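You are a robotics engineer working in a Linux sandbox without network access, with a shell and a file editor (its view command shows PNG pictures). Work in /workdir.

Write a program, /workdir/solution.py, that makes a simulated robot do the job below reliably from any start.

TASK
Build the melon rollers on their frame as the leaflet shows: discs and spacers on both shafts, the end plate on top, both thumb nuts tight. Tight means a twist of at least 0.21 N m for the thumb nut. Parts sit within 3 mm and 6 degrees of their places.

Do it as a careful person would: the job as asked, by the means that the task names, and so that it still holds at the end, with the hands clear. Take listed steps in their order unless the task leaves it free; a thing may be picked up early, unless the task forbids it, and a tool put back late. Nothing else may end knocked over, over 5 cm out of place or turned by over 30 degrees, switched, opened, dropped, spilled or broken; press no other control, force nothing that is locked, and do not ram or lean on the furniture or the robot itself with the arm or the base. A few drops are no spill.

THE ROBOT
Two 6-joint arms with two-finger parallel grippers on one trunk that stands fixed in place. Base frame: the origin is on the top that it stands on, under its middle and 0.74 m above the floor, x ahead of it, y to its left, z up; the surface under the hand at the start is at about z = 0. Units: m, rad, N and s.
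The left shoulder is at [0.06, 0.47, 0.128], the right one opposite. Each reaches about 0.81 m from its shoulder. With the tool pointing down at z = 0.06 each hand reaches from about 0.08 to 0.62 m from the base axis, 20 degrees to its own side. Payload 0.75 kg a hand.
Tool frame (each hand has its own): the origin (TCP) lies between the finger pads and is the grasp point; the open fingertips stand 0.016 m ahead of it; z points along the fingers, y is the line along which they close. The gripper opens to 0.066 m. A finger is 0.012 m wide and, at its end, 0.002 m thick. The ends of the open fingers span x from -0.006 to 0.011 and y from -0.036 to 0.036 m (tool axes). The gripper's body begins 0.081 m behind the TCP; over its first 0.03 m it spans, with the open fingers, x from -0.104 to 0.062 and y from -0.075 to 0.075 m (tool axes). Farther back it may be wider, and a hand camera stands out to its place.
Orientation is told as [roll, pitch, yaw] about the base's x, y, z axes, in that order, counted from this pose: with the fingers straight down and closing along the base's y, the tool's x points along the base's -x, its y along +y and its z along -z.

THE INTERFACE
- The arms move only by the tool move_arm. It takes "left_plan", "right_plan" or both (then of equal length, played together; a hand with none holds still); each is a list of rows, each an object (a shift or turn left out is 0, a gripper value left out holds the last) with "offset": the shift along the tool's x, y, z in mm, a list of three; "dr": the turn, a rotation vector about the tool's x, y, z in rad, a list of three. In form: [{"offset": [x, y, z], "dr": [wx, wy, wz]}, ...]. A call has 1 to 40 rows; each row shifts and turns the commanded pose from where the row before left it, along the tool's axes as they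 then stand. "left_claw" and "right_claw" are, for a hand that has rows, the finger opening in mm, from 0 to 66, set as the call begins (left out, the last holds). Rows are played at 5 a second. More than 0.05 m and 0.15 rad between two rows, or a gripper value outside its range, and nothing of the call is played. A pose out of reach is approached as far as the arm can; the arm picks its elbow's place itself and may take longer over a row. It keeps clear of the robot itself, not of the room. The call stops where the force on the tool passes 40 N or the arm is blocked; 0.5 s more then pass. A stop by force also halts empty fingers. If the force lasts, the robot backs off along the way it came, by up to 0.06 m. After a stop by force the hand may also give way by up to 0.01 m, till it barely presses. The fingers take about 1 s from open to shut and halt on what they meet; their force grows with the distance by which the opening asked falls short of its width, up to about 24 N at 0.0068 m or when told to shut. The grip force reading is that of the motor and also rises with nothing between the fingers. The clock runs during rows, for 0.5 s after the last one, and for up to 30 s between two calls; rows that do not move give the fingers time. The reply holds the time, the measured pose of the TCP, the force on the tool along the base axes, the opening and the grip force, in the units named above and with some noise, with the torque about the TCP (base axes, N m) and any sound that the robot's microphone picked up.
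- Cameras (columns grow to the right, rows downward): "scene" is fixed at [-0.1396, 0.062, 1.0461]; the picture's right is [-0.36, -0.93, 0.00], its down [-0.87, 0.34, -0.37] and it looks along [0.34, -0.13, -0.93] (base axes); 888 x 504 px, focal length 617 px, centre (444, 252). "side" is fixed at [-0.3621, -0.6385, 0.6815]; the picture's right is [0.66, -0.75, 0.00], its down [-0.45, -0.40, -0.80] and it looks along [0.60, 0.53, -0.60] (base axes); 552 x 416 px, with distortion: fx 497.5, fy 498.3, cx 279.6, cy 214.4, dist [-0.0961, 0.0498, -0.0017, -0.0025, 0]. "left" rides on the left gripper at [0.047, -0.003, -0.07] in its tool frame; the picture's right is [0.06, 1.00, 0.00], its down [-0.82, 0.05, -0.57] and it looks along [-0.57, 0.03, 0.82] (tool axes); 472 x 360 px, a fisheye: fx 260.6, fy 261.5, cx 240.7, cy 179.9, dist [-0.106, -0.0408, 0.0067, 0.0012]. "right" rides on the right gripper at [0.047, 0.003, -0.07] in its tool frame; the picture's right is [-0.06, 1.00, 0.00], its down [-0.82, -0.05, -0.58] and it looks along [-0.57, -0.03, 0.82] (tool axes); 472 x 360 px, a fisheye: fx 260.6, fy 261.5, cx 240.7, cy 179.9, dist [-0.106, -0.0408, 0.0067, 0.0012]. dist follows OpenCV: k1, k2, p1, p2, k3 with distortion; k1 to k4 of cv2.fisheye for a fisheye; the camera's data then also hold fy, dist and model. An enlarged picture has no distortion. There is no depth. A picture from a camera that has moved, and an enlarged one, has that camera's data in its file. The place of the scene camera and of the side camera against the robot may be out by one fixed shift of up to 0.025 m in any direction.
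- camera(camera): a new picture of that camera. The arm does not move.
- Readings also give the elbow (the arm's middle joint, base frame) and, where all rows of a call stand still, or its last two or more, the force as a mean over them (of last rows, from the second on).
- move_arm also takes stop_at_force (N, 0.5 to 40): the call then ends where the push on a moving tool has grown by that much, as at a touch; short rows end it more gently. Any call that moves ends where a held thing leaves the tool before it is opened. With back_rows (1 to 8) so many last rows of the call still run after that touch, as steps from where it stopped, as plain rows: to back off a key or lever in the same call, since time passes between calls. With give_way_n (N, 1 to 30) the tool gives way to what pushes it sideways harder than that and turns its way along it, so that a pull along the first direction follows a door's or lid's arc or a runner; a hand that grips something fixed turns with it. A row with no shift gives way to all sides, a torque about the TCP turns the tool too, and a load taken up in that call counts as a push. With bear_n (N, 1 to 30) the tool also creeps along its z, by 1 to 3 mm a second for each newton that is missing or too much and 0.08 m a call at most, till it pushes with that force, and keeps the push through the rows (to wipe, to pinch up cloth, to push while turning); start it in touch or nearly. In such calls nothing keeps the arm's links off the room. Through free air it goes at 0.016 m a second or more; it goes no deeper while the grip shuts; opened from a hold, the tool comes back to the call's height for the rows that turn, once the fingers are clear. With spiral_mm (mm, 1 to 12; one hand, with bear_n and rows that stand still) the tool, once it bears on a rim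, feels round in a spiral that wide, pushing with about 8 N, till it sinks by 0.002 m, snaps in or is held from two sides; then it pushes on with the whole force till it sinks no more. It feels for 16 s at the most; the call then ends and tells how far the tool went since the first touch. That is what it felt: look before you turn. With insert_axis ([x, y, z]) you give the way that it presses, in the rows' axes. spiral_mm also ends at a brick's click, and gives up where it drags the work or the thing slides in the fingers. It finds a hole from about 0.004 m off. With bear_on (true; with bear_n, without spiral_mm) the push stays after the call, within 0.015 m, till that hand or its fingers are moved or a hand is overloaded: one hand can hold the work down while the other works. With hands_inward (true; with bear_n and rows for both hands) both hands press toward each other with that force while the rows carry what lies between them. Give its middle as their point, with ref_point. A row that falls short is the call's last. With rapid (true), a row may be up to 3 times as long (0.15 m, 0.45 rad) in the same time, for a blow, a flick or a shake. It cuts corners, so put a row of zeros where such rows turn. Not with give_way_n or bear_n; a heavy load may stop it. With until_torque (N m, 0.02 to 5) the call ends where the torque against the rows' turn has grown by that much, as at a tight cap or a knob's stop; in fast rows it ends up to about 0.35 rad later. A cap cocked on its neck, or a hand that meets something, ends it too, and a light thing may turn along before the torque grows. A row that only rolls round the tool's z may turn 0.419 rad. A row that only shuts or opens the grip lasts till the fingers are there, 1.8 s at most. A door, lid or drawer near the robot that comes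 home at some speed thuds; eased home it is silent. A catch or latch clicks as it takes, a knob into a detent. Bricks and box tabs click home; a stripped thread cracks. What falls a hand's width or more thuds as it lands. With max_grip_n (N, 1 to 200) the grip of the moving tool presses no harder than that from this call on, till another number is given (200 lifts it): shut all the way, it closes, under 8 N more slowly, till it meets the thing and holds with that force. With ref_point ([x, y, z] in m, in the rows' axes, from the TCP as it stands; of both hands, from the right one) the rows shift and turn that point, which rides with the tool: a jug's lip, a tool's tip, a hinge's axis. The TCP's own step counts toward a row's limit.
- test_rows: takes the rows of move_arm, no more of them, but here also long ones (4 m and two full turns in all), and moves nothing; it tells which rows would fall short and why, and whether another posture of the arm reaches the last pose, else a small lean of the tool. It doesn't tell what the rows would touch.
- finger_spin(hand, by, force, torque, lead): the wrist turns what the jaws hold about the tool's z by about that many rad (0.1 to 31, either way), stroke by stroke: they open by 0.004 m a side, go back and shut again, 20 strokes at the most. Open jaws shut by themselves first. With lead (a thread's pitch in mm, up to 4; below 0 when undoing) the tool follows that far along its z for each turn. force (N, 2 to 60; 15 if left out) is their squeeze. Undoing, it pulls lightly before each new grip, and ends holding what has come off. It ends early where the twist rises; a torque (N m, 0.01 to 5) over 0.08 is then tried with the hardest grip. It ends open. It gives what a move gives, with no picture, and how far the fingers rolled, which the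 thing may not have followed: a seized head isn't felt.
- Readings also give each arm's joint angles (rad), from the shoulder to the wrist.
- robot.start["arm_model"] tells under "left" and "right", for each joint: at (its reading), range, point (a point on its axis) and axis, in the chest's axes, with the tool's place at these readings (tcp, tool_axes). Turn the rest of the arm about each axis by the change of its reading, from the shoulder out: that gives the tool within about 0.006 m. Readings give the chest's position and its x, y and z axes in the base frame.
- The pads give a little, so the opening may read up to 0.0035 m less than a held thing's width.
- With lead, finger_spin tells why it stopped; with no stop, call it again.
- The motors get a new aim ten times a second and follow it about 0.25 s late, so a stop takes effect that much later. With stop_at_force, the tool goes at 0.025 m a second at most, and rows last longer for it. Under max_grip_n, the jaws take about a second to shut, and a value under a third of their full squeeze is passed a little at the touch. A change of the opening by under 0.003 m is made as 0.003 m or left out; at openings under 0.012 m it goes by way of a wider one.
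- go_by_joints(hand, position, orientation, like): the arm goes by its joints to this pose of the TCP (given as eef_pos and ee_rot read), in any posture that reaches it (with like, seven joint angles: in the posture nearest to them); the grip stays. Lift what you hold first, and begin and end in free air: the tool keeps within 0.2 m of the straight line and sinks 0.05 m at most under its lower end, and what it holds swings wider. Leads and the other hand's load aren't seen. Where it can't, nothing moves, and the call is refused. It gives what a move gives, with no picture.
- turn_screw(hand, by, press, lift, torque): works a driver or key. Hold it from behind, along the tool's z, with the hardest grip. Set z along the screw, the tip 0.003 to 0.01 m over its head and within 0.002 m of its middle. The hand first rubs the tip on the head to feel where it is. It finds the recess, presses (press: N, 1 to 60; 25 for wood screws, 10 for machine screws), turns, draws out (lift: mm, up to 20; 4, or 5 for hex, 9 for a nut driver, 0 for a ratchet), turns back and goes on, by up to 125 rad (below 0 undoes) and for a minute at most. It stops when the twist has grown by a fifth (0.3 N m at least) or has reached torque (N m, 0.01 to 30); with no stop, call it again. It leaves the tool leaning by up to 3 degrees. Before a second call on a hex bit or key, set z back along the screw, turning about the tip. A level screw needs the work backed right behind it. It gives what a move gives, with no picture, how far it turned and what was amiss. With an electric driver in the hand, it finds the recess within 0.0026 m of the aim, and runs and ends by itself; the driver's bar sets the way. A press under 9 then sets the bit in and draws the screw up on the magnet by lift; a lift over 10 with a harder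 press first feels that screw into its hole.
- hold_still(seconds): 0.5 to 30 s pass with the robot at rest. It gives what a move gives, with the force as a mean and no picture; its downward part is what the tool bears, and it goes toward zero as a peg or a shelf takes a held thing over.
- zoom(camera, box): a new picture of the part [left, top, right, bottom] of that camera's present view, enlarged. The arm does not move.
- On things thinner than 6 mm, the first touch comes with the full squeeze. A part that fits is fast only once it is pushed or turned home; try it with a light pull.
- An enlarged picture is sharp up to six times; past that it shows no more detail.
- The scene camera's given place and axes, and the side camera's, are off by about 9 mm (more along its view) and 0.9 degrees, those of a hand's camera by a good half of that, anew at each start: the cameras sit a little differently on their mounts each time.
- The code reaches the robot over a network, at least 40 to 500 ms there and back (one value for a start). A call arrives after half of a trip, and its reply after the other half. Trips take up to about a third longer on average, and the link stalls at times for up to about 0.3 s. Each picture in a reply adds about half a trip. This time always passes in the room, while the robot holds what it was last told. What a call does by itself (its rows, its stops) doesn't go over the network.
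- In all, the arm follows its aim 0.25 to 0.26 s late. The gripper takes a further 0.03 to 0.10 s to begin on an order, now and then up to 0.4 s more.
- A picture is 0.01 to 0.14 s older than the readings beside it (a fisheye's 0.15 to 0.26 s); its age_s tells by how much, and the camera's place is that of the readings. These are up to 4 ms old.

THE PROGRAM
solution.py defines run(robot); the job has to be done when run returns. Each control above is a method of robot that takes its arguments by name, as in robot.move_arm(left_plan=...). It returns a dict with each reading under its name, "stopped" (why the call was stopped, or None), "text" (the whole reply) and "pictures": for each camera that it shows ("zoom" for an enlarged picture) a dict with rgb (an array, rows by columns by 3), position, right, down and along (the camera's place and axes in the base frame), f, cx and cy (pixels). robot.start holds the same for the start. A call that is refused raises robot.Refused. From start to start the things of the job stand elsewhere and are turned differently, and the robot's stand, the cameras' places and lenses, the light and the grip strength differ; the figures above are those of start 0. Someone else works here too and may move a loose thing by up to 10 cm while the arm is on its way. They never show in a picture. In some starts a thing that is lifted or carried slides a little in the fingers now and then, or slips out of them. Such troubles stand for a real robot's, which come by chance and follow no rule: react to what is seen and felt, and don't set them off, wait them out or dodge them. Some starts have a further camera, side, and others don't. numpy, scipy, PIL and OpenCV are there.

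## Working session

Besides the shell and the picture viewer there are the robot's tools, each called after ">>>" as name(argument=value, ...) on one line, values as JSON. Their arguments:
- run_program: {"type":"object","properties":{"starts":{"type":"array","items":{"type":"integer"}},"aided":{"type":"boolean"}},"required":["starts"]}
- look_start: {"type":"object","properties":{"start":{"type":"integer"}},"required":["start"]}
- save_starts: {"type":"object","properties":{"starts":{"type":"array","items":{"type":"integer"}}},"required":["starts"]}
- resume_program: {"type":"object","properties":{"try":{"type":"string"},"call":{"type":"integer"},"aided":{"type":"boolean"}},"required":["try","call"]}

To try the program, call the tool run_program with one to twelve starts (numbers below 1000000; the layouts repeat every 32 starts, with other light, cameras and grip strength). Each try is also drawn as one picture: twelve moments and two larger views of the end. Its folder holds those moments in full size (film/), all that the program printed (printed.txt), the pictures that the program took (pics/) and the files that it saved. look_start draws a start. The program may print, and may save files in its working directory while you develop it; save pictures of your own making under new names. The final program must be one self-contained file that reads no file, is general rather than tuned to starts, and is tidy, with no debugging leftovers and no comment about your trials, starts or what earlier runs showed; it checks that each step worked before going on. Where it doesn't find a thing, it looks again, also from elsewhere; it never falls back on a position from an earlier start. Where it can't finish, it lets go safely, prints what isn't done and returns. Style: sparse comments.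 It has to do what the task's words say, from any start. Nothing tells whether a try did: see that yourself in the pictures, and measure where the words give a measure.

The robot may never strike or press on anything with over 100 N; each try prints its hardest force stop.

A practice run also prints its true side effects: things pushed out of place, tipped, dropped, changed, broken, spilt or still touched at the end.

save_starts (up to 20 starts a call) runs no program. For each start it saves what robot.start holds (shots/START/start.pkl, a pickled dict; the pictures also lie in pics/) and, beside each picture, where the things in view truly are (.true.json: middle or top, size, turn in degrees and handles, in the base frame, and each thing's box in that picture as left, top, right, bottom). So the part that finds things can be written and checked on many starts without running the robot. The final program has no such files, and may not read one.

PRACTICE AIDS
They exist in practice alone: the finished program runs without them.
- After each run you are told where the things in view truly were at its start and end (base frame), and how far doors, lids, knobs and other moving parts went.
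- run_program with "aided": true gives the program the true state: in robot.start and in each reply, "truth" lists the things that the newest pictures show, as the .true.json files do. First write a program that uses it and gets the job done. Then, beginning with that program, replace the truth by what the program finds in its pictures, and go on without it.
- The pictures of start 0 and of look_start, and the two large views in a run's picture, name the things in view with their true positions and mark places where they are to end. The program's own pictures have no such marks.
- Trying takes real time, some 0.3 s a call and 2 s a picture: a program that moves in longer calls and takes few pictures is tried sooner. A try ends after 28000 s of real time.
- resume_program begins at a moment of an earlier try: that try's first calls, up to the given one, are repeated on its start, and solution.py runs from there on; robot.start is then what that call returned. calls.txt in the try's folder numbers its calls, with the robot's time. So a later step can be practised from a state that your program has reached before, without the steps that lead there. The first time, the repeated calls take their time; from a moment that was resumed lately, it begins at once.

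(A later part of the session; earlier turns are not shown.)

View /workdir/tmp/a.png

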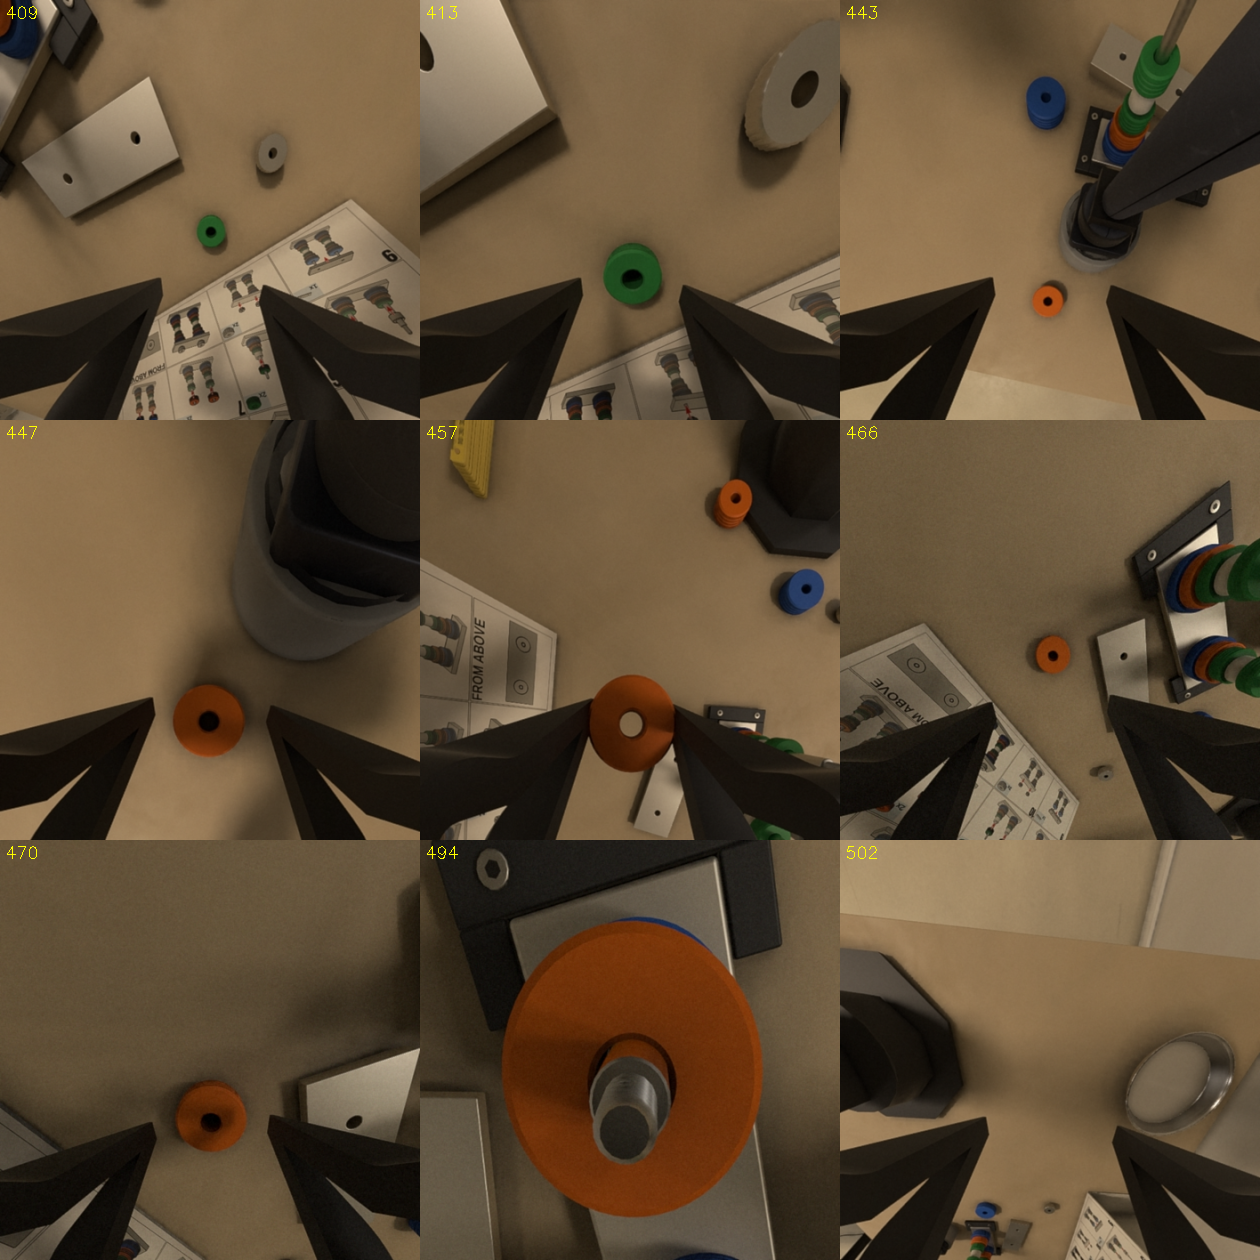

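```bash
cd /workdir && wc -l dev/p_*.py solution.py && cat dev/p_plan.py
```

```text
   286 dev/p_arm.py
   224 dev/p_cal.py
   523 dev/p_job.py
   281 dev/p_plan.py
   172 dev/p_see.py
  1458 solution.py
  2944 total


Grasp = namedtuple('Grasp', 'cost arm p R lean')
Prism = namedtuple('Prism', 'x y top radius yaw length width slant', defaults=[0] * 5)
POST = Prism(.024, 0, 9, .024, slant=.313)
TRAVEL, LOWEST, GRIP_HEIGHT, LOOK_BACK = .192, .085, .0193, .04
LEANS = np.radians([0, 10, -10, 18, -18, 25, -25, 31, -31, 36])
STEEP = np.radians([-37, 46])
YAWS = np.radians(np.arange(0, 360, 10))


def opening(kind):
    return min(2 * SHAPES[kind].radius + .015, .066)


def slab(xs, ys, zs):
    axes = [np.linspace(*span, int(np.ptp(span) / 16) + 2) for span in (xs, ys)]
    return np.stack(np.meshgrid(*axes, zs), -1).reshape(-1, 3) * MM


BODY = np.vstack([slab((-30, 30), (-76, 76), [-81]), slab((-108, -40), (-23, 23), [-84, -125]),
                  slab((40, 62), (-11, 11), [-64]), slab((-30, 30), (-30, 30), [-160, -220])])
FINGER = np.vstack([slab((-6, 10), (0, 3), [16]), slab((-10, 13), (0, 8), [0]),
                    slab((-17, 19), (0, 16), [-20]), slab((-26, 28), (0, 25), [-45])])
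FLANKS = np.array([[0, -26, -76], [0, 26, -76]]) * MM


def gripper(width, held=None):
    finger = FINGER + [0, width / 2, 0]
    plate = [slab((-78, 78), (-28, 28), [19])] if held == 'end plate' else []
    return np.vstack([BODY, finger, finger * [1, -1, 1]] + plate)


def grasp_point(part, R):
    """The TCP that sets the pads round the part's middle, with the fingertips just off the table."""
    lowest = (FINGER[FINGER[:, 2] > .01] @ R[..., 2, :, None])[..., 0].min(-1)
    gap = max(.0033, SHAPES[part.kind].radius * np.sin(part.tilt) - .012)
    return (part.p - .009 * R[..., 2]) * [1, 1, 0] + np.multiply.outer(gap - lowest, UP)


def reachable(arm, p, R):
    q = arm.joints(p, R)
    return ((q > LIMITS[:, 0]) & (q < LIMITS[:, 1])).all(-1)


def forearm(arm, p, R):
    """Points along the underside of the forearm."""
    q = arm.joints(p, R)
    along = (rz(q[:, 0]) @ ry(q[:, 1] + q[:, 2]))[:, None, :, 2]
    return (p - HAND * R[..., 2] - .035 * UP)[:, None] - np.arange(0, .2, .03)[:, None] * along


def footprint(part):
    shape = SHAPES[part.kind]
    if part.kind == 'end plate':
        return Prism(*part.p[:2], shape.height, 0, part.yaw, PLATE_END, shape.radius)
    return Prism(*part.p[:2], shape.height, shape.radius)


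def gap_to(points, prisms):
    """Smallest distance from each set of points to the prisms."""
    x, y, top, radius, yaw, length, width, slant = np.array(prisms, np.float32).T[..., None]
    points = points.astype(np.float32)[..., None, :, :]
    dx, dy, c, s = points[..., 0] + slant * points[..., 2] - x, points[..., 1] - y, np.cos(yaw), np.sin(yaw)
    side = np.hypot(np.maximum(abs(dx * c + dy * s) - length, 0), np.maximum(abs(dy * c - dx * s) - width, 0))
    return np.maximum(side - radius, points[..., 2] - top).min((-1, -2))


def post_gap(arm, p, points):
    """Gap to the robot's post while the hand comes in from its shoulder's side and goes down to p."""
    high, inward = at_height(p, TRAVEL), unit(at_height(arm.shoulder - p, 0))
    stops = [p, (p + high) / 2] + [high + pull * inward for pull in np.arange(0, .17, .04)]
    return np.min([gap_to(stop[:, None] + points, [POST]) for stop in stops], 0)


class Table:
    """What stands where, and where the hands can go."""

    def __init__(self, arms):
        self.arms, self.parts, self.refused = arms, [], []
        self.robot = [POST, Prism(0, 0, .07, .054)]
        for x, y, _ in (arm.shoulder for arm in arms):
            self.robot += [Prism(x, y, .015, .106), Prism(x, y, .18, .068), Prism(x - .1, y, .08, 0, 0, .1, .05)]
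        self.centre = None

    def set_frame(self, centre, yaw):
        self.centre, self.yaw = centre, yaw
        self.jig = Prism(*centre[:2], .014, 0, yaw, *JIG)
        self.stubs = [at_height(centre + rz(yaw)[:, 0] * side * SPAN, STUB_TOP) for side in (-1, 1)]
        self.stacks, self.plate_on = [BASE_TOP] * 2, False

    def prisms(self, near, skip=None, finished=False, reach=.25):
        prisms = [footprint(part) for part in self.parts if part is not skip and norm(part.p - near) < reach]
        if self.centre is not None:
            prisms.append(self.jig)
            for stub, stack in zip(self.stubs, self.stacks):
                prisms.append(Prism(*stub[:2], STUB_TOP, .007))
                prisms.append(Prism(*stub[:2], SHOULDER_TOP if finished else stack, .026))
            if self.plate_on or (finished and skip.kind == 'thumb nut'):
                prisms.append(Prism(*self.centre[:2], .166, 0, self.yaw, PLATE_END, .028))
        return prisms + self.robot

    def remove(self, part):
        self.parts = [other for other in self.parts if other is not part]

    def standing(self, kind):
        return [part for part in self.parts if part.kind == kind and not part.tilt]

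    def clear_of(self, points):
        """Which points of the working area lie outside everything on the map."""
        known = [footprint(part) for part in self.parts] + [self.jig] + self.robot
        inside = (abs(points[..., :2] - [.23, 0]) < [.33, .58]).all(-1)
        return inside & (gap_to(at_height(points, 0)[..., None, :], known) > .005)

    def allowed(self, arm, p, R):
        fine = reachable(arm, p, R) & reachable(arm, at_height(p, TRAVEL), R)
        for other, p_bad, R_bad in self.refused:
            fine &= (other is not arm) | (norm((p - p_bad)[:, :2]) > .045) | (norm(norm(R - R_bad)) > .4)
        return fine

    def grasps(self, arm, part, leans=LEANS, skip=None, finished=False):
        """The ways to take a part (or to set it down there), cheapest first."""
        yaws = part.yaw + (np.array([0, np.pi]) if part.kind == 'end plate' or .4 < part.tilt < 3 else YAWS)
        yaw, lean = (a.ravel() for a in np.meshgrid(yaws, leans))
        R = rz(yaw) @ ry(-lean) @ DOWN
        p = grasp_point(part, R)
        fine = self.allowed(arm, p, R)
        if not fine.any():
            return []
        p, R, lean = p[fine], R[fine], lean[fine]
        points = p[:, None] + gripper(opening(part.kind)) @ tr(R)
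        gap = gap_to(np.hstack([points, forearm(arm, p, R)]), self.prisms(part.p, skip or part, finished))
        gap = np.minimum(gap, points[:, :len(BODY), 2].min(1) - .012)
        if part.p[0] < .13:
            gap = np.minimum(gap, post_gap(arm, p, points - p[:, None]))
        if part.p[0] > self.centre[0] + .17:
            # The leaflet may slope up from just behind a far part.
            overhang = .055 * abs(np.cos(part.yaw)) if part.kind == 'end plate' else 0
            foot = part.p[0] + SHAPES[part.kind].radius + overhang + .02
            gap = np.minimum(gap, (foot + .8 * points[..., 2] - points[..., 0]).min(1))
        q = arm.joints(at_height(p, TRAVEL), R)
        # The robot refuses poses in which the gripper's flanks come too near the arm's foot.
        guard = norm(p[:, None] + FLANKS @ tr(R) - at_height(arm.shoulder, 0)).min(1)
        cost = (np.maximum(.016 - gap, 0) / .005) ** 2 + (np.maximum(.19 - guard, 0) / .01) ** 2 \
            + abs(lean) + .15 * abs(q[:, 5]) + .5 * abs(q[:, 3]) + 2 * np.maximum(.8 - q[:, 2], 0)
        return [Grasp(cost[i], arm, p[i], R[i], lean[i]) for i in np.argsort(cost) if gap[i] > .003]

    def aside(self, side):
        """The step from a stub to a free spot on the plate."""
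        return .032 * unit(self.stubs[1 - side] - self.stubs[side])

    def approaches(self, arm, kind, side):
        """The upright poses from which the arm can fit a part, cheapest first."""
        over = np.mean(self.stubs, 0) if kind == 'end plate' else self.stubs[side]
        R = rz(self.yaw + (np.array([0, np.pi]) if kind == 'end plate' else YAWS)) @ DOWN
        low = at_height(over, max(LOWEST, self.stacks[side] + GRIP_HEIGHT)) + 0 * R[:, 0]
        high = at_height(low, TRAVEL)
        looking = high - LOOK_BACK * R[..., 0]
        fine = self.allowed(arm, low, R) & reachable(arm, looking, R)
        if kind == 'thumb nut':
            fine &= reachable(arm, high + self.aside(side), R)
        points = gripper(opening(kind)) @ tr(R)
        gap = np.minimum(post_gap(arm, low, points), post_gap(arm, looking, points))
        if kind != 'end plate':
            other = Prism(*self.stubs[1 - side][:2], self.stacks[1 - side], .026)
            gap = np.minimum(gap, gap_to(low[:, None] + points, [other]) + .008)
        q = arm.joints(high, R)
        cost = (np.maximum(.02 - gap, 0) / .005) ** 2 + .1 * abs(q[:, 5]) + 2 * np.maximum(.8 - q[:, 2], 0)
        if kind != 'end plate':
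            cost += .4 * (arm.shoulder @ (over - self.stubs[1 - side]) < 0)
        return [Grasp(cost[i], arm, high[i], R[i], 0.) for i in np.argsort(cost) if fine[i] and gap[i] > .005]

    def viewpoints(self, p):
        """Up to three poses, as far apart as can be, from which one arm's camera sees this place."""
        R, options = (rz(YAWS)[:, None] @ ry(np.array([0, -.3])) @ DOWN).reshape(-1, 3, 3), []
        back = R @ [.3, 0, -1]
        tcp = p + back * (TRAVEL - p[2]) / back[:, 2:]
        sight = p + np.linspace(.2, 1, 20)[:, None] * (tcp + R @ [.047, 0, -.07] - p)[:, None]
        clear = gap_to(sight, self.prisms(p, reach=0)) > .005
        for arm in self.arms:
            fine = self.allowed(arm, tcp, R) & (post_gap(arm, tcp, gripper(.066) @ tr(R)) > .01)
            usable = np.flatnonzero(fine & clear if (fine & clear).any() else fine)
            if len(usable):
                picks = np.unique(usable[[0, len(usable) // 3, 2 * len(usable) // 3]])
                options.append((len(usable), [Grasp(0, arm, tcp[i], R[i], 0.) for i in picks]))
        return max(options, key=first, default=(0, []))[1]

    def righting(self, part, leans):
        """Cost, grasp and lean at release that turn a fallen part up by a quarter turn at most, or just move it."""
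        options, turn = [(np.inf, None, None)], min(part.tilt, np.pi / 2)
        for grasp in (grasp for arm in self.arms for grasp in self.grasps(arm, part, leans)):
            way = -np.sign(grasp.lean if part.tilt > 3 else grasp.R[:, 0] @ rz(part.yaw)[:, 0])
            lean = np.clip(grasp.lean + way * turn, *STEEP)
            short = turn - abs(lean - grasp.lean)
            cost, lean = (5 * short, lean) if short < .3 else (20, grasp.lean)
            options.append((grasp.cost + cost, grasp, lean))
        return min(options, key=first)

    def free_spots(self, part):
        """Places round the frame where the part would lie clear of everything else."""
        spots = plane(part.p[2], .02).reshape(-1, 3)
        spots = spots[(spots[:, 0] > -.03) & (spots[:, 0] < self.centre[0] + .17) & (abs(spots[:, 1]) < .36)]
        spots = spots[np.argsort(norm(spots - self.centre))]
        prisms = self.prisms(self.centre, part, reach=1)
        for yaw in self.yaw + np.radians([0, 30, -30, 60, -60, 90]) if part.kind == 'end plate' else [0]:
            rim = slab((-78, 78), (-28, 28), [0]) @ rz(yaw).T if part.kind == 'end plate' else \
                ring(SHAPES[part.kind].radius, 12)[0]
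            for spot in spots[gap_to(at_height(spots, 0)[:, None] + rim, prisms) > .018]:
                yield part._replace(p=spot, yaw=yaw)

    def spot_for(self, part, arm, lean, takers, axis=None):
        """Cost, release and place for setting a part down where it can be taken again.

        For a part that had fallen over, the axis tells how it lies in the hand.
        """
        options = [(np.inf, None, None)]
        for spot in self.free_spots(part):
            for put in self.grasps(arm, spot, [lean], part)[:1 if axis is None else 13:4]:
                if axis is not None:
                    up = put.R @ axis
                    spot = spot._replace(yaw=heading(up), tilt=np.arctan2(norm(up[:2]), up[2]))
                takes = [self.righting(spot, STEEP)[0]] if spot.tilt > .4 else \
                    [take.cost + 4 * (other not in takers) for other in self.arms
                     for take in self.grasps(other, spot, [0], part, True)[:1]]
                options.append((put.cost + min(takes, default=np.inf), put, spot))
            if sum(option[0] < 2 + 4 * abs(lean) + 2 * spot.tilt for option in options) > 12:
                break
        return min(options, key=first)

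    def relay(self, part, takers):
        """Cost and grasp for moving a part to a better place."""
        picks = {(arm, grasp.lean): grasp for arm in self.arms for grasp in self.grasps(arm, part)[::-1]}
        best = (np.inf, None)
        for pick in sorted(picks.values(), key=first):
            if pick.cost + 1 < best[0]:
                best = min(best, (pick.cost + self.spot_for(part, pick.arm, pick.lean, takers)[0], pick), key=first)
        return best

    def takers(self, kind, sides=(0, 1)):
        return [arm for arm in self.arms if any(self.approaches(arm, kind, side) for side in sides)]

    def next_move(self, kind, side):
        """The part to take, its grasp, and whether it can go onto the frame in that grasp."""
        takers = self.takers(kind, [side])
        parts = self.standing(kind)
        moves = [(grasp.cost + self.approaches(arm, kind, side)[0].cost, part, grasp, True)
                 for arm in takers for part in parts for grasp in self.grasps(arm, part, [0])[:1]]
        for part in sorted(parts, key=lambda part: norm(part.p - self.centre)):
            if min(moves, key=first, default=[np.inf])[0] > 4:
                cost, grasp = self.relay(part, takers)
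                moves.append((cost + 2.5 if grasp else np.inf, part, grasp, False))
        best = min(moves, key=first, default=[np.inf])
        return best[1:] if best[0] < np.inf else None

    def hemmed_in(self):
        """A part that the growing stacks would make hard to take, and the grasp for moving it away."""
        for part in sorted(self.parts, key=lambda part: -norm(part.p - self.centre)):
            now, later = (min([g.cost for arm in self.arms for g in self.grasps(arm, part, finished=finished)[:1]],
                              default=np.inf) for finished in (False, True))
            if later > max(now + 1, 2.5):
                grasp = self.relay(part, self.takers(part.kind))[1]
                if grasp:
                    return part, grasp
        return None

    def route(self, arm, goal):
        """Joint waypoints to the goal, drawn in toward the shoulder as far as the robot's post asks."""
        points, routes = gripper(arm.width, arm.held), []
        for pull in np.arange(0, .3, .04):
            ends = []
            for q in (arm.q, goal):
                p, R = fk(arm.shoulder, q + arm.offsets)
                out = (p - arm.shoulder) * [1, 1, 0]
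                ends.append(arm.joints(p - unit(out) * np.clip(norm(out) - .24, 0, pull), R))
            stops = [arm.q] + ends * int(pull > 0) + [goal]
            p, R = fk(arm.shoulder, np.vstack([np.linspace(a, b, 25) for a, b in zip(stops, stops[1:])]) + arm.offsets)
            gaps = gap_to(p[:, None] + points @ tr(R), [POST])
            routes.append((min(gaps.min() - min(gaps[0], gaps[-1], .025), -.001), -pull, stops[1:]))
            if routes[-1][0] >= -.001:
                break
        return max(routes, key=lambda r: r[:2])[2]
```

```bash
cd /workdir && cat dev/p_job.py
```

```text
# The leaflet's order, from the bottom up.
LAYERS = ['large disc', 'medium disc', 'small disc', 'spacer', 'small disc', 'medium disc', 'large disc']
STEPS = [(kind, side) for kind in LAYERS for side in (0, 1)] + [('end plate', 0), ('thumb nut', 0), ('thumb nut', 1)]
# Survey poses: waist (deg), radius, height, wrist roll (deg), lean (deg).
TOUR = [(0, .24, .24, -90, 0), (85, .27, .21, -140, 0), (52, .47, .21, -110, 0), (40, .30, .21, -60, -20),
        (50, .22, .11, -30, 0), (15, .32, .21, 0, 0), (85, .30, .24, 0, -15), (112, .30, .22, 10, 15),
        (75, .22, .11, 50, 0), (50, .46, .21, 20, 0), (60, .30, .21, 100, 15), (55, .44, .24, 140, 0)]
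WIDE = [90, 0, 390, 230]
PITCH, TIGHT, TWIST = 1.25 * MM, .21, .33
NUT_TOP = PLATE_TOP + SHAPES['thumb nut'].height


class Job:
    def __init__(self, robot):
        self.robot = robot
        self.arms = [Arm(robot, 'left'), Arm(robot, 'right')]
        self.table = Table(self.arms)
        self.scene, self.colours = None, {}
        self.scene_size = np.array(robot.start['pictures']['scene']['rgb'].shape[1::-1])
        self.todo, self.offered, self.goal, self.astray = list(STEPS), False, None, None

    # Moving about

    def rise(self, arm):
        p, R = arm.pose
        if p[2] < TRAVEL - .006:
            tops = at_height(p + np.arange(0, .1, .01)[:, None] * unit(arm.shoulder - p), TRAVEL)
            arm.go(tops[np.argmax(arm.joints(tops, R)[:, 2] > LIMITS[2, 0] - .1)], R, step=.03)

    def drive(self, arm, p, R, claw=None):
        self.rise(arm)
        for q in self.table.route(arm, arm.joints(p, R)):
            arm.sweep(q, claw)

    def park(self, arm):
        rest = at_height(arm.shoulder + [.22, 0, 0], .25)
        if norm(arm.pose[0] - rest) > .03:
            self.drive(arm, rest, DOWN, .066)

    def travel(self, arm, p, R, claw=None):
        for other in self.arms:
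            if other is not arm:
                self.park(other)
        self.goal = arm, p, R
        self.drive(arm, p, R, claw)

    # Looking

    def zoom(self, arm, box=WIDE, state='loose'):
        arm.settle()
        picture = Picture(self.robot.zoom(camera=arm.name, box=box)['pictures']['zoom'], arm.name, state)
        creep = fk(arm.shoulder, arm.joints_behind(picture))[0] - fk(arm.shoulder, arm.q)[0]; note('creep', creep * 1e3) if norm(creep) > .0006 else 0  # DEV
        arm.q = arm.joints_behind(picture)
        picture.t, picture.R = arm.camera(arm.q)
        return picture

    def overview(self):
        for arm in self.arms:
            self.park(arm)
        pictures = []
        for corner in np.array([[0, 0], [0, .45], [.45, 0], [.45, .45]]):
            box = (np.r_[corner, corner + .55] * np.tile(self.scene_size, 2)).astype(int).tolist()
            pictures.append(Picture(self.robot.zoom(camera='scene', box=box)['pictures']['zoom'], 'scene'))
            pictures[-1].t, pictures[-1].R = self.scene or pictures[-1].told
        return pictures

    def tour(self, arm):
        pictures, inward = [], -np.sign(arm.shoulder[1])
        for waist, radius, height, roll, lean in TOUR:
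            waist, roll, lean = np.radians([inward * waist, inward * roll, lean])
            p = at_height(arm.shoulder + radius * rz(waist)[:, 0], height)
            arm.sweep(arm.joints(p, rz(waist - roll) @ ry(-lean) @ DOWN), .066)
            pictures.append(self.zoom(arm))
        self.park(arm)
        return pictures

    def look_round(self):
        return {'scene': self.overview(), **{arm.name: self.tour(arm) for arm in self.arms}}

    def views_of(self, p, close=False):
        pictures = []
        for way in self.table.viewpoints(p):
            self.travel(way.arm, way.p, way.R, .066)
            pictures.append(self.zoom(way.arm, way.arm.box(ring(.045, 8, p)[0]) if close else WIDE))
        return pictures

    def survey(self):
        """Looks at the whole table from many sides, and maps it anew."""
        views = self.look_round()
        pictures = sum(views.values(), [])
        if self.scene is None:
            self.colours = {name: table_colour(views[name]) for name in views}
            self.scene = calibrate(self.arms, views, self.colours)
        if self.table.centre is None:
            frame = find_frame(pictures, [self.colours[picture.camera] for picture in pictures])
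            if frame is None:
                raise Setback('the frame was not found')
            self.table.set_frame(*frame)
        self.table.parts = []
        self.notice(pictures, 1)
        note('map', sorted((p.kind[:3], (p.p[:2] * 1e3).round().astype(int).tolist(), round(float(p.score), 1)) for p in self.table.parts))  # DEV

    def notice(self, pictures, least=.55):
        """Adds to the map what the pictures show in places that it holds to be empty."""
        table = self.table
        seen = [part for picture in pictures for part in find_parts(picture, self.colours[picture.camera])]
        groups = [sorted((seen[i] for i in group), key=lambda part: -part.score) for group in cluster(seen, .012)]
        merged = [group[0]._replace(p=at_height(np.median([part.p for part in group], 0), SHAPES[group[0].kind].height),
                                    score=sum(part.score for part in group)) for group in groups]
        count = len(table.parts)
        for part in sorted(merged, key=lambda part: -part.score):
            taken = [footprint(other) for other in table.parts] + [table.jig]
            if part.score > least and gap_to(at_height(part.p, 0)[None], taken) > .005:
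                table.parts.append(part)
                note('noticed', part.kind, part.p * 1e3, part.score) if len(pictures) < 9 else 0  # DEV
        return table.parts[count:]

    def missing(self, kind):
        return len(self.table.standing(kind)) < sum(step[0] == kind for step in self.todo)

    def search(self, kind, near, laid):
        """Looks round the place, then over the whole table, and maps the part however it lies."""
        table, near = self.table, at_height(near, .015)
        for everywhere in (False, True):
            pictures = sum(self.look_round().values(), []) if everywhere else self.views_of(near) + self.overview()
            # A nut looks much the same upside down, so it is always examined.
            suspects = [part.p for part in self.notice(pictures) if kind == 'thumb nut' and 'disc' not in part.kind]
            if self.missing(kind) and kind != 'end plate':
                suspects += [p for p in find_strays(pictures, table.clear_of, near)[:8] if table.viewpoints(p)]
            for p in suspects[:4]:
                part = find_fallen(self.views_of(p, True), kind, p, laid)
                if part:
                    table.parts = [other for other in table.parts if norm(other.p - part.p) > .012] + [part]
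                    return
            if not self.missing(kind):
                return

    def find_stub(self, arm, side):
        stub = self.table.stubs[side]
        kind, foot = ('stub in plate', PLATE_TOP) if self.table.plate_on else ('stub', SHOULDER_TOP)
        for reach in (7 * MM, 20 * MM):
            view = np.vstack([ring(reach + .007, 8, at_height(stub, z))[0] for z in (STUB_TOP, foot)])
            picture = self.zoom(arm, arm.box(view))
            p, _, score = locate(picture, kind, stub, np.eye(3), reach, [2 * MM, 2 * MM, MM, .003, .003, .003])
            note('stub', side, (p - stub) * 1e3, round(score, 2))  # DEV
            if score > .4:
                self.table.stubs[side] = at_height(p, STUB_TOP)
                return self.table.stubs[side]
        raise Setback('the shaft was not found')

    def measure_span(self, arm):
        """Finds both stubs from the pose in which the plate will be set on."""
        table = self.table
        way = table.approaches(arm, 'end plate', 0)[0]
        self.travel(arm, way.p, way.R, .066)
        stubs = [self.find_stub(arm, side) for side in (0, 1)]
        near = int((stubs[1] - stubs[0]) @ way.R[:, 0] > 0)
        table.stubs[1 - near] = stubs[near] + 2 * SPAN * unit(stubs[1 - near] - stubs[near])

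    def in_hand(self, arm):
        """Pose of the held part's top in the tool's axes."""
        shape, plate = SHAPES[arm.held], arm.held == 'end plate'
        p, R = arm.pose
        top = (shape.height - GRIP_HEIGHT) * UP
        box = WIDE if plate else arm.box(p + ring(shape.radius + .008, 8, top)[0] @ DOWN @ R.T)
        picture = self.zoom(arm, box, 'held')
        picture.t, picture.R = DOWN @ arm.mount[0], DOWN @ arm.mount[1]
        slack = [2 * MM, MM, 2 * MM, .01, .05 if plate or 'disc' in arm.held else .02, .02]
        rough = [locate(picture, arm.held, top + z * MM * UP, np.eye(3), 6 * MM, slack) for z in (3, 0, -3, -6)]
        top, axes, score = max((picture.fit(arm.held, *fit[:2], slack, MM) for fit in rough), key=last)
        note('held', arm.held, top * 1e3, np.degrees(logr(axes)), round(score, 2))  # DEV
        if score < .42 or axes[2, 2] < np.cos(.12):
            raise Setback('the part has slid in the fingers')
        return DOWN @ top, DOWN @ axes

    def look_at(self, way, kind, side):
        """The top of the part on its shaft, and how well its outline fits there (-1 if the colour is wrong)."""
        table, arm, shape = self.table, way.arm, SHAPES[kind]
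        top = at_height(way.p, table.stacks[side] + shape.height)
        if kind == 'end plate':
            self.travel(arm, way.p + .02 * UP, way.R, .066)
            picture, top = self.zoom(arm), at_height(top, PLATE_TOP)
        elif kind == 'thumb nut':
            self.travel(arm, way.p + .008 * UP, way.R, .044)
            top = at_height(top, NUT_TOP + .004)
            picture = self.zoom(arm, arm.box(ring(.028, 8, top)[0]))
        else:
            self.travel(arm, way.p - .7 * LOOK_BACK * way.R[:, 0], way.R)
            picture = self.zoom(arm, arm.box(ring(shape.radius + .008, 8, top)[0]), 'stacked')
        slack = [2 * MM, 2 * MM, 4 * MM, .02, .02, .02]
        p, _, score = max((locate(picture, kind, top + z * UP, rz(table.yaw), 4 * MM, slack)
                           for z in (-4 * MM, 0, 4 * MM)), key=last)
        kinds = kinds_by_colour(picture, p, self.colours[arm.name]) + ['end plate']
        note('seated', kind, side, (p - top) * 1e3, np.degrees(logr(rz(-table.yaw) @ _)), round(score, 2), kinds[:-1])  # DEV
        return p, score * (norm(p - top) < 8 * MM) if kind in kinds else -1

    def inspect(self, kind, side):
        """Looks for the part on its shaft, from up to three sides. Returns the arm that saw it and its top."""
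        ways, votes = [way for arm in self.arms for way in self.table.approaches(arm, kind, side)], 0
        for _ in range(3):
            if ways:
                way = min(ways, key=lambda way: way.cost + abs(way.arm.joints(way.p, way.R) - way.arm.q).sum())
                top, score = self.look_at(way, kind, side)
                votes += kind in LAYERS and score >= 0
                if score > .4 or votes == 2:
                    return way.arm, top
                ways = [other for other in ways if np.linalg.norm(other.R - way.R) > 1.8]
        return None

    # Handling

    def close_up(self, arm, part):
        """Corrects the part's place on the map by a picture from just above it."""
        table, picture = self.table, self.zoom(arm)
        top, axes, score = locate(picture, part.kind, part.p, rz(part.yaw), 8 * MM, ON_TABLE)
        note('close', (top - part.p) * 1e3, round(score, 2))  # DEV
        table.remove(part)
        if score < .45:
            self.astray = part.kind, part.p
            self.rise(arm)
            self.notice([picture, self.zoom(arm)])
            raise Setback('the part is no longer there')
        seen = part._replace(p=picture.at_level(top, SHAPES[part.kind].height))
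        if part.kind == 'end plate':
            seen = seen._replace(yaw=heading(axes[:, 0]))
        table.parts.append(seen)
        if norm(seen.p - part.p) > 6 * MM or abs(wrap(seen.yaw - part.yaw)) > .1:
            raise Setback('the part has shifted')
        return seen

    def pick(self, part, grasp):
        arm, R = grasp.arm, grasp.R
        note('pick', arm.reply['time'], part.kind, arm.name, part.p * 1e3, 'lean', round(np.degrees(grasp.lean)), 'cost', round(grasp.cost, 1))  # DEV
        self.travel(arm, at_height(grasp.p, TRAVEL), R, opening(part.kind))
        if self.notice([self.zoom(arm)]):
            raise Setback('something has moved')
        arm.check(grasp.p, R)
        arm.go(grasp.p + .03 * UP, R)
        seen = part if part.tilt else self.close_up(arm, part)
        R = rz(seen.yaw - part.yaw) @ R
        p = grasp_point(seen, R)
        arm.go(p + .02 * UP, R, within=MM)
        arm.go(p, R, step=.008, within=MM)
        note('at', (arm.pose[0] - p) * 1e3, arm.force)  # DEV
        arm.grip(0)
        note('grip', arm.width, arm.reply[arm.name + '_grasp_force'])  # DEV
        if not self.fits(arm, part.kind):
            raise Setback('the fingers missed the part')
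        self.table.remove(seen)
        arm.held, arm.lean = part.kind, grasp.lean
        arm.axis = R.T @ axis_of(part) if part.tilt else None
        self.rise(arm)

    def fits(self, arm, kind):
        return -.0075 < arm.width - 2 * SHAPES[kind].radius < .002

    def release(self, arm, width):
        arm.held = None
        arm.grip(width)
        self.rise(arm)

    def set_down(self, arm, takers):
        part = Part(arm.held, SHAPES[arm.held].height * UP, 0, 1)
        _, put, spot = self.table.spot_for(part, arm, arm.lean, takers, arm.axis)
        if put is None:
            raise Stuck('there is no free place for the ' + arm.held)
        note('put', spot.p * 1e3)  # DEV
        self.travel(arm, at_height(put.p, TRAVEL), put.R)
        if self.notice([self.zoom(arm)]):
            raise Setback('something has moved')
        arm.check(put.p, put.R)
        arm.go(put.p + .015 * UP, put.R)
        arm.go(put.p, put.R, step=.005, free=False)
        self.table.parts.append(spot)
        self.release(arm, opening(part.kind))

    def free_hands(self):
        for arm in self.arms:
            if arm.adrift:
                arm.rebase()
            if arm.held and self.fits(arm, arm.held):
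                self.offered = False
                self.set_down(arm, self.table.takers(arm.held))
            elif arm.held or arm.pose[0][2] < TRAVEL - .01:
                self.astray = (arm.held, arm.pose[0]) if arm.held else self.astray
                self.release(arm, min(max(arm.width + .012, .04), .066))

    def recover(self, kind, near):
        """Brings a missing part back onto the map. One that lies on its side is stood up, and looked at again."""
        table, laid, self.astray = self.table, np.zeros(3), (kind, near)
        for _ in range(10):
            for part in [part for part in table.parts if part.tilt]:
                table.remove(part)
                near, laid = part.p, at_height(axis_of(part), 0)
            if self.missing(kind):
                self.search(kind, near, laid)
            part = next((part for part in table.parts if part.tilt), None)
            if part is None:
                self.astray = None
                return
            _, grasp, lean = table.righting(part, np.r_[LEANS, STEEP])
            note('right', np.degrees([part.yaw, part.tilt, grasp.lean, lean]) if grasp else None)  # DEV
            if grasp is None:
                break
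            self.pick(part, grasp)
            grasp.arm.lean = lean
            self.set_down(grasp.arm, table.takers(kind))
        raise Stuck(f'a fallen {kind} could not be stood up')

    def clear_frame(self):
        for _ in range(4):
            move = self.table.hemmed_in()
            if move is None:
                return
            self.pick(*move)
            self.free_hands()

    def fetch(self, kind, side):
        """Returns the arm that holds the part upright, after moving the part into its reach if need be."""
        for _ in range(4):
            move = self.table.next_move(kind, side)
            if move is None:
                self.recover(kind, self.table.centre)
                move = self.table.next_move(kind, side)
            if move is None:
                self.survey()
                move = self.table.next_move(kind, side)
            if move is None:
                raise Stuck(f'no {kind} was found within reach')
            part, grasp, direct = move
            if direct and kind == 'end plate':
                self.measure_span(grasp.arm)
            self.pick(part, grasp)
            if direct:
                return grasp.arm
            self.set_down(grasp.arm, self.table.takers(kind, [side]))
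        raise Setback('the part did not come within reach')

    # Fitting

    def aim(self, arm, side):
        """Measures the shaft and the held part. Returns the tool's pose that sets the part's underside on the stub."""
        table, kind = self.table, arm.held
        ways = table.approaches(arm, kind, side)
        if not ways:
            raise Setback('this arm cannot reach the shaft')
        # A nut starts with the wrist wound back, so that it can be turned at once.
        roll = {'thumb nut': -1.5, 'end plate': arm.joints(ways[0].p, ways[0].R)[5]}.get(kind, arm.q[5])
        way = min(ways, key=lambda way: way.cost + .15 * abs(arm.joints(way.p, way.R)[5] - roll))
        if kind == 'end plate':
            self.travel(arm, way.p, way.R)
            top, axes = self.in_hand(arm)
            target, span = np.mean(table.stubs, 0), table.stubs[1] - table.stubs[0]
            wanted = rz(heading(way.R @ DOWN[0]) + wrap(heading(span) - heading(way.R @ DOWN[0]), np.pi))
        else:
            self.travel(arm, way.p - LOOK_BACK * way.R[:, 0], way.R)
            top, axes = self.in_hand(arm)
            target, wanted = self.find_stub(arm, side), way.R @ DOWN
        R = wanted @ axes.T
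        return target + SHAPES[kind].height * UP - R @ top, R

    def press(self, arm, p, R, level):
        """Lines up above the level, aims a little below p, and returns the height at which the hand comes to rest."""
        arm.go(at_height(p, level + .006), R, step=.005, within=.5 * MM)
        arm.go(p - .010 * UP, R, step=.004, free=False)
        note('lower', (arm.pose[0] - p) * 1e3, arm.force)  # DEV
        return arm.pose[0][2]

    def lower(self, arm, edge, R, sink=.006, tries=9):
        """Lowers the held part past an edge. Where it catches, it is lifted and tried a little to the side."""
        level = edge[2]
        for p in [edge, edge, *ring(1.3 * MM, 3, edge)[0], *(edge - ring(1.3 * MM, 3)[0]), edge][:tries]:
            height = self.press(arm, p, R, level)
            if height < level - sink:
                return p
            level = max(level, height)
        raise Caught('the part did not go on')

    def thread(self, arm, side, touch, R):
        kind = arm.held
        shoulder, seat = (touch[2] - STUB_TOP + z for z in (SHOULDER_TOP, self.table.stacks[side]))
        p = self.lower(arm, touch, R)
        p = self.lower(arm, at_height(p, shoulder), R)
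        arm.held = None
        arm.go(at_height(p, max(LOWEST, seat + .002)), R, step=.008, free=False)
        note('down', (arm.pose[0] - at_height(p, max(LOWEST, seat + .002))) * 1e3, arm.force)  # DEV
        self.release(arm, opening(kind))

    def cap(self, arm, side, touch, R):
        p = self.lower(arm, touch, R)
        arm.held = None
        arm.go(p + (SHOULDER_TOP - STUB_TOP - .002) * UP, R, step=.004, free=False)
        note('down', (arm.pose[0] - at_height(p, touch[2] - STUB_TOP + SHOULDER_TOP)) * 1e3, arm.force)  # DEV
        self.release(arm, .066)

    def start_nut(self, arm, side, touch, R):
        """A touch on the plate gives the height of the stub's end. The nut is never lifted away: it may have taken."""
        beside, rise = touch + self.table.aside(side), STUB_TOP - PLATE_TOP
        arm.go(beside + .01 * UP, R)
        level = self.press(arm, beside - rise * UP, R, touch[2] - rise) + rise
        arm.go(at_height(beside, level + .008), R, step=.01)
        arm.go(at_height(touch, level + .008), R, step=.02)
        with suppress(Caught):
            self.lower(arm, at_height(touch, level), R, sink=.0022, tries=5)
        arm.held = None
        arm.roll(min(1.5, self.stroke_range(arm, touch)[1] - arm.q[5]), .3, PITCH)
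        self.release(arm, .044)

    def offer(self, arm, side):
        fit = {'end plate': self.cap, 'thumb nut': self.start_nut}.get(arm.held, self.thread)
        for _ in range(2):
            touch, R = self.aim(arm, side)
            self.offered = True
            try:
                return fit(arm, side, touch, R)
            except Caught:
                self.offered = False
        raise Setback('the part did not go on')

    def stroke_range(self, arm, p):
        """The longest stretch of wrist angles in which the hand turns clear of the robot."""
        q = np.tile(arm.joints(p, DOWN), (57, 1))
        q[:, 5] = np.linspace(-2.8, 2.8, len(q))
        p, R = fk(arm.shoulder, q + arm.offsets)
        runs, _ = ndi.label(gap_to(p[:, None] + gripper(.044) @ tr(R), [POST]) > .015)
        return q[runs == np.bincount(runs[runs > 0]).argmax(), 5][[0, -1]]

    def stroke(self, arm, top, start, angle, step, torque):
        """Grips the nut anew at this wrist angle and turns it. Tells whether the torque was reached."""
        arm.grip(.044)
        arm.roll(start - arm.q[5])
        p = at_height(top, max(top[2], NUT_TOP) + .002)
        if norm((arm.pose[0] - p) * [1, 1, .4]) > .6 * MM:
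            arm.go(p, rz(heading(arm.pose[1] @ DOWN[0])) @ DOWN, step=.01, within=.6 * MM)
        arm.grip(0)
        if not self.fits(arm, 'thumb nut'):
            raise Setback('the nut is not on its shaft')
        stopped = arm.roll(angle, step, lead=PITCH, until_torque=torque)
        note('turn', torque, round(arm.q[5] - start, 3), round((top[2] - NUT_TOP) * 1e3, 1), (arm.pose[0] - p) * 1e3, arm.width, arm.reply[arm.name + '_ft_torque'][2], arm.force, bool(stopped))  # DEV
        return bool(stopped)

    def tighten(self, arm, top):
        """Runs the nut down in long strokes until it bears, then twists it slowly until the torque is met twice."""
        low, high = self.stroke_range(arm, top)
        firm, misses = 0, 0
        while firm < 2:
            if top[2] < NUT_TOP - .008 or misses > 8:
                raise Setback('the nut does not draw tight')
            if firm or self.stroke(arm, top, low, high - low, .4 if top[2] > NUT_TOP + .003 else .2, .15):
                met = self.stroke(arm, top, (low + high) / 2 - .6, 1.2, .05, max(TWIST - .02 * misses, TIGHT + .02))
                firm, misses = firm + met, misses + (not met)
            else:
                top = top - PITCH * (high - low) / (2 * np.pi) * UP
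        self.release(arm, .044)

    def is_on(self, kind, side):
        """Checks the part that was offered; a nut is tightened as well."""
        seen = self.inspect(kind, side)
        if seen and kind == 'thumb nut':
            self.tighten(*seen)
            seen = self.inspect(kind, side)
            if not seen or seen[1][2] > NUT_TOP + .0045:
                raise Setback('the nut is not down on the plate')
        return bool(seen)

    def add(self, kind, side):
        table, self.offered = self.table, False
        for _ in range(30):
            try:
                self.free_hands()
                if table.centre is None:
                    self.survey()
                if self.offered and self.is_on(kind, side):
                    table.plate_on |= kind == 'end plate'
                    table.stacks[side] += SHAPES[kind].height * (kind in LAYERS)
                    self.astray = None
                    return
                if self.offered or self.astray:
                    self.recover(*self.astray or (kind, table.stubs[side]))
                if self.offered and self.missing(kind):
                    raise Stuck(f'the {kind} is neither on its shaft nor on the table')
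                self.offered = False
                self.clear_frame()
                self.offer(self.fetch(kind, side), side)
            except (Setback, self.robot.Refused) as setback:
                note('SETBACK', max(a.reply['time'] for a in self.arms), str(setback)[:150])  # DEV
                if isinstance(setback, Barred) and self.goal:
                    table.refused.append(self.goal)
        raise Stuck(f'the {kind} would not go on')

    def build(self):
        while self.todo:
            save(self)  # DEV
            self.add(*self.todo[0])
            self.todo.pop(0)

    def withdraw(self):
        """Frees both hands and draws them back; a part with no place to go is let down where it is."""
        for attempt in range(6):
            with suppress(Exception):
                for arm in self.arms:
                    if arm.held and attempt > 1:
                        arm.let_down()
                        self.release(arm, opening(arm.held))
                self.free_hands()
                for arm in self.arms:
                    self.park(arm)
                return


def run(robot):
    robot = Proxy(robot)  # DEV
    job = Job(robot)
    restore(job)  # DEV
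    try:
        job.build()
    except Exception as why:
        __import__('traceback').print_exc()  # DEV
        print(f'Stopped: {why}. Not done:', ', '.join(f'{kind} (shaft {side + 1})' for kind, side in job.todo))
    job.withdraw()
    finish(job)  # DEV
```

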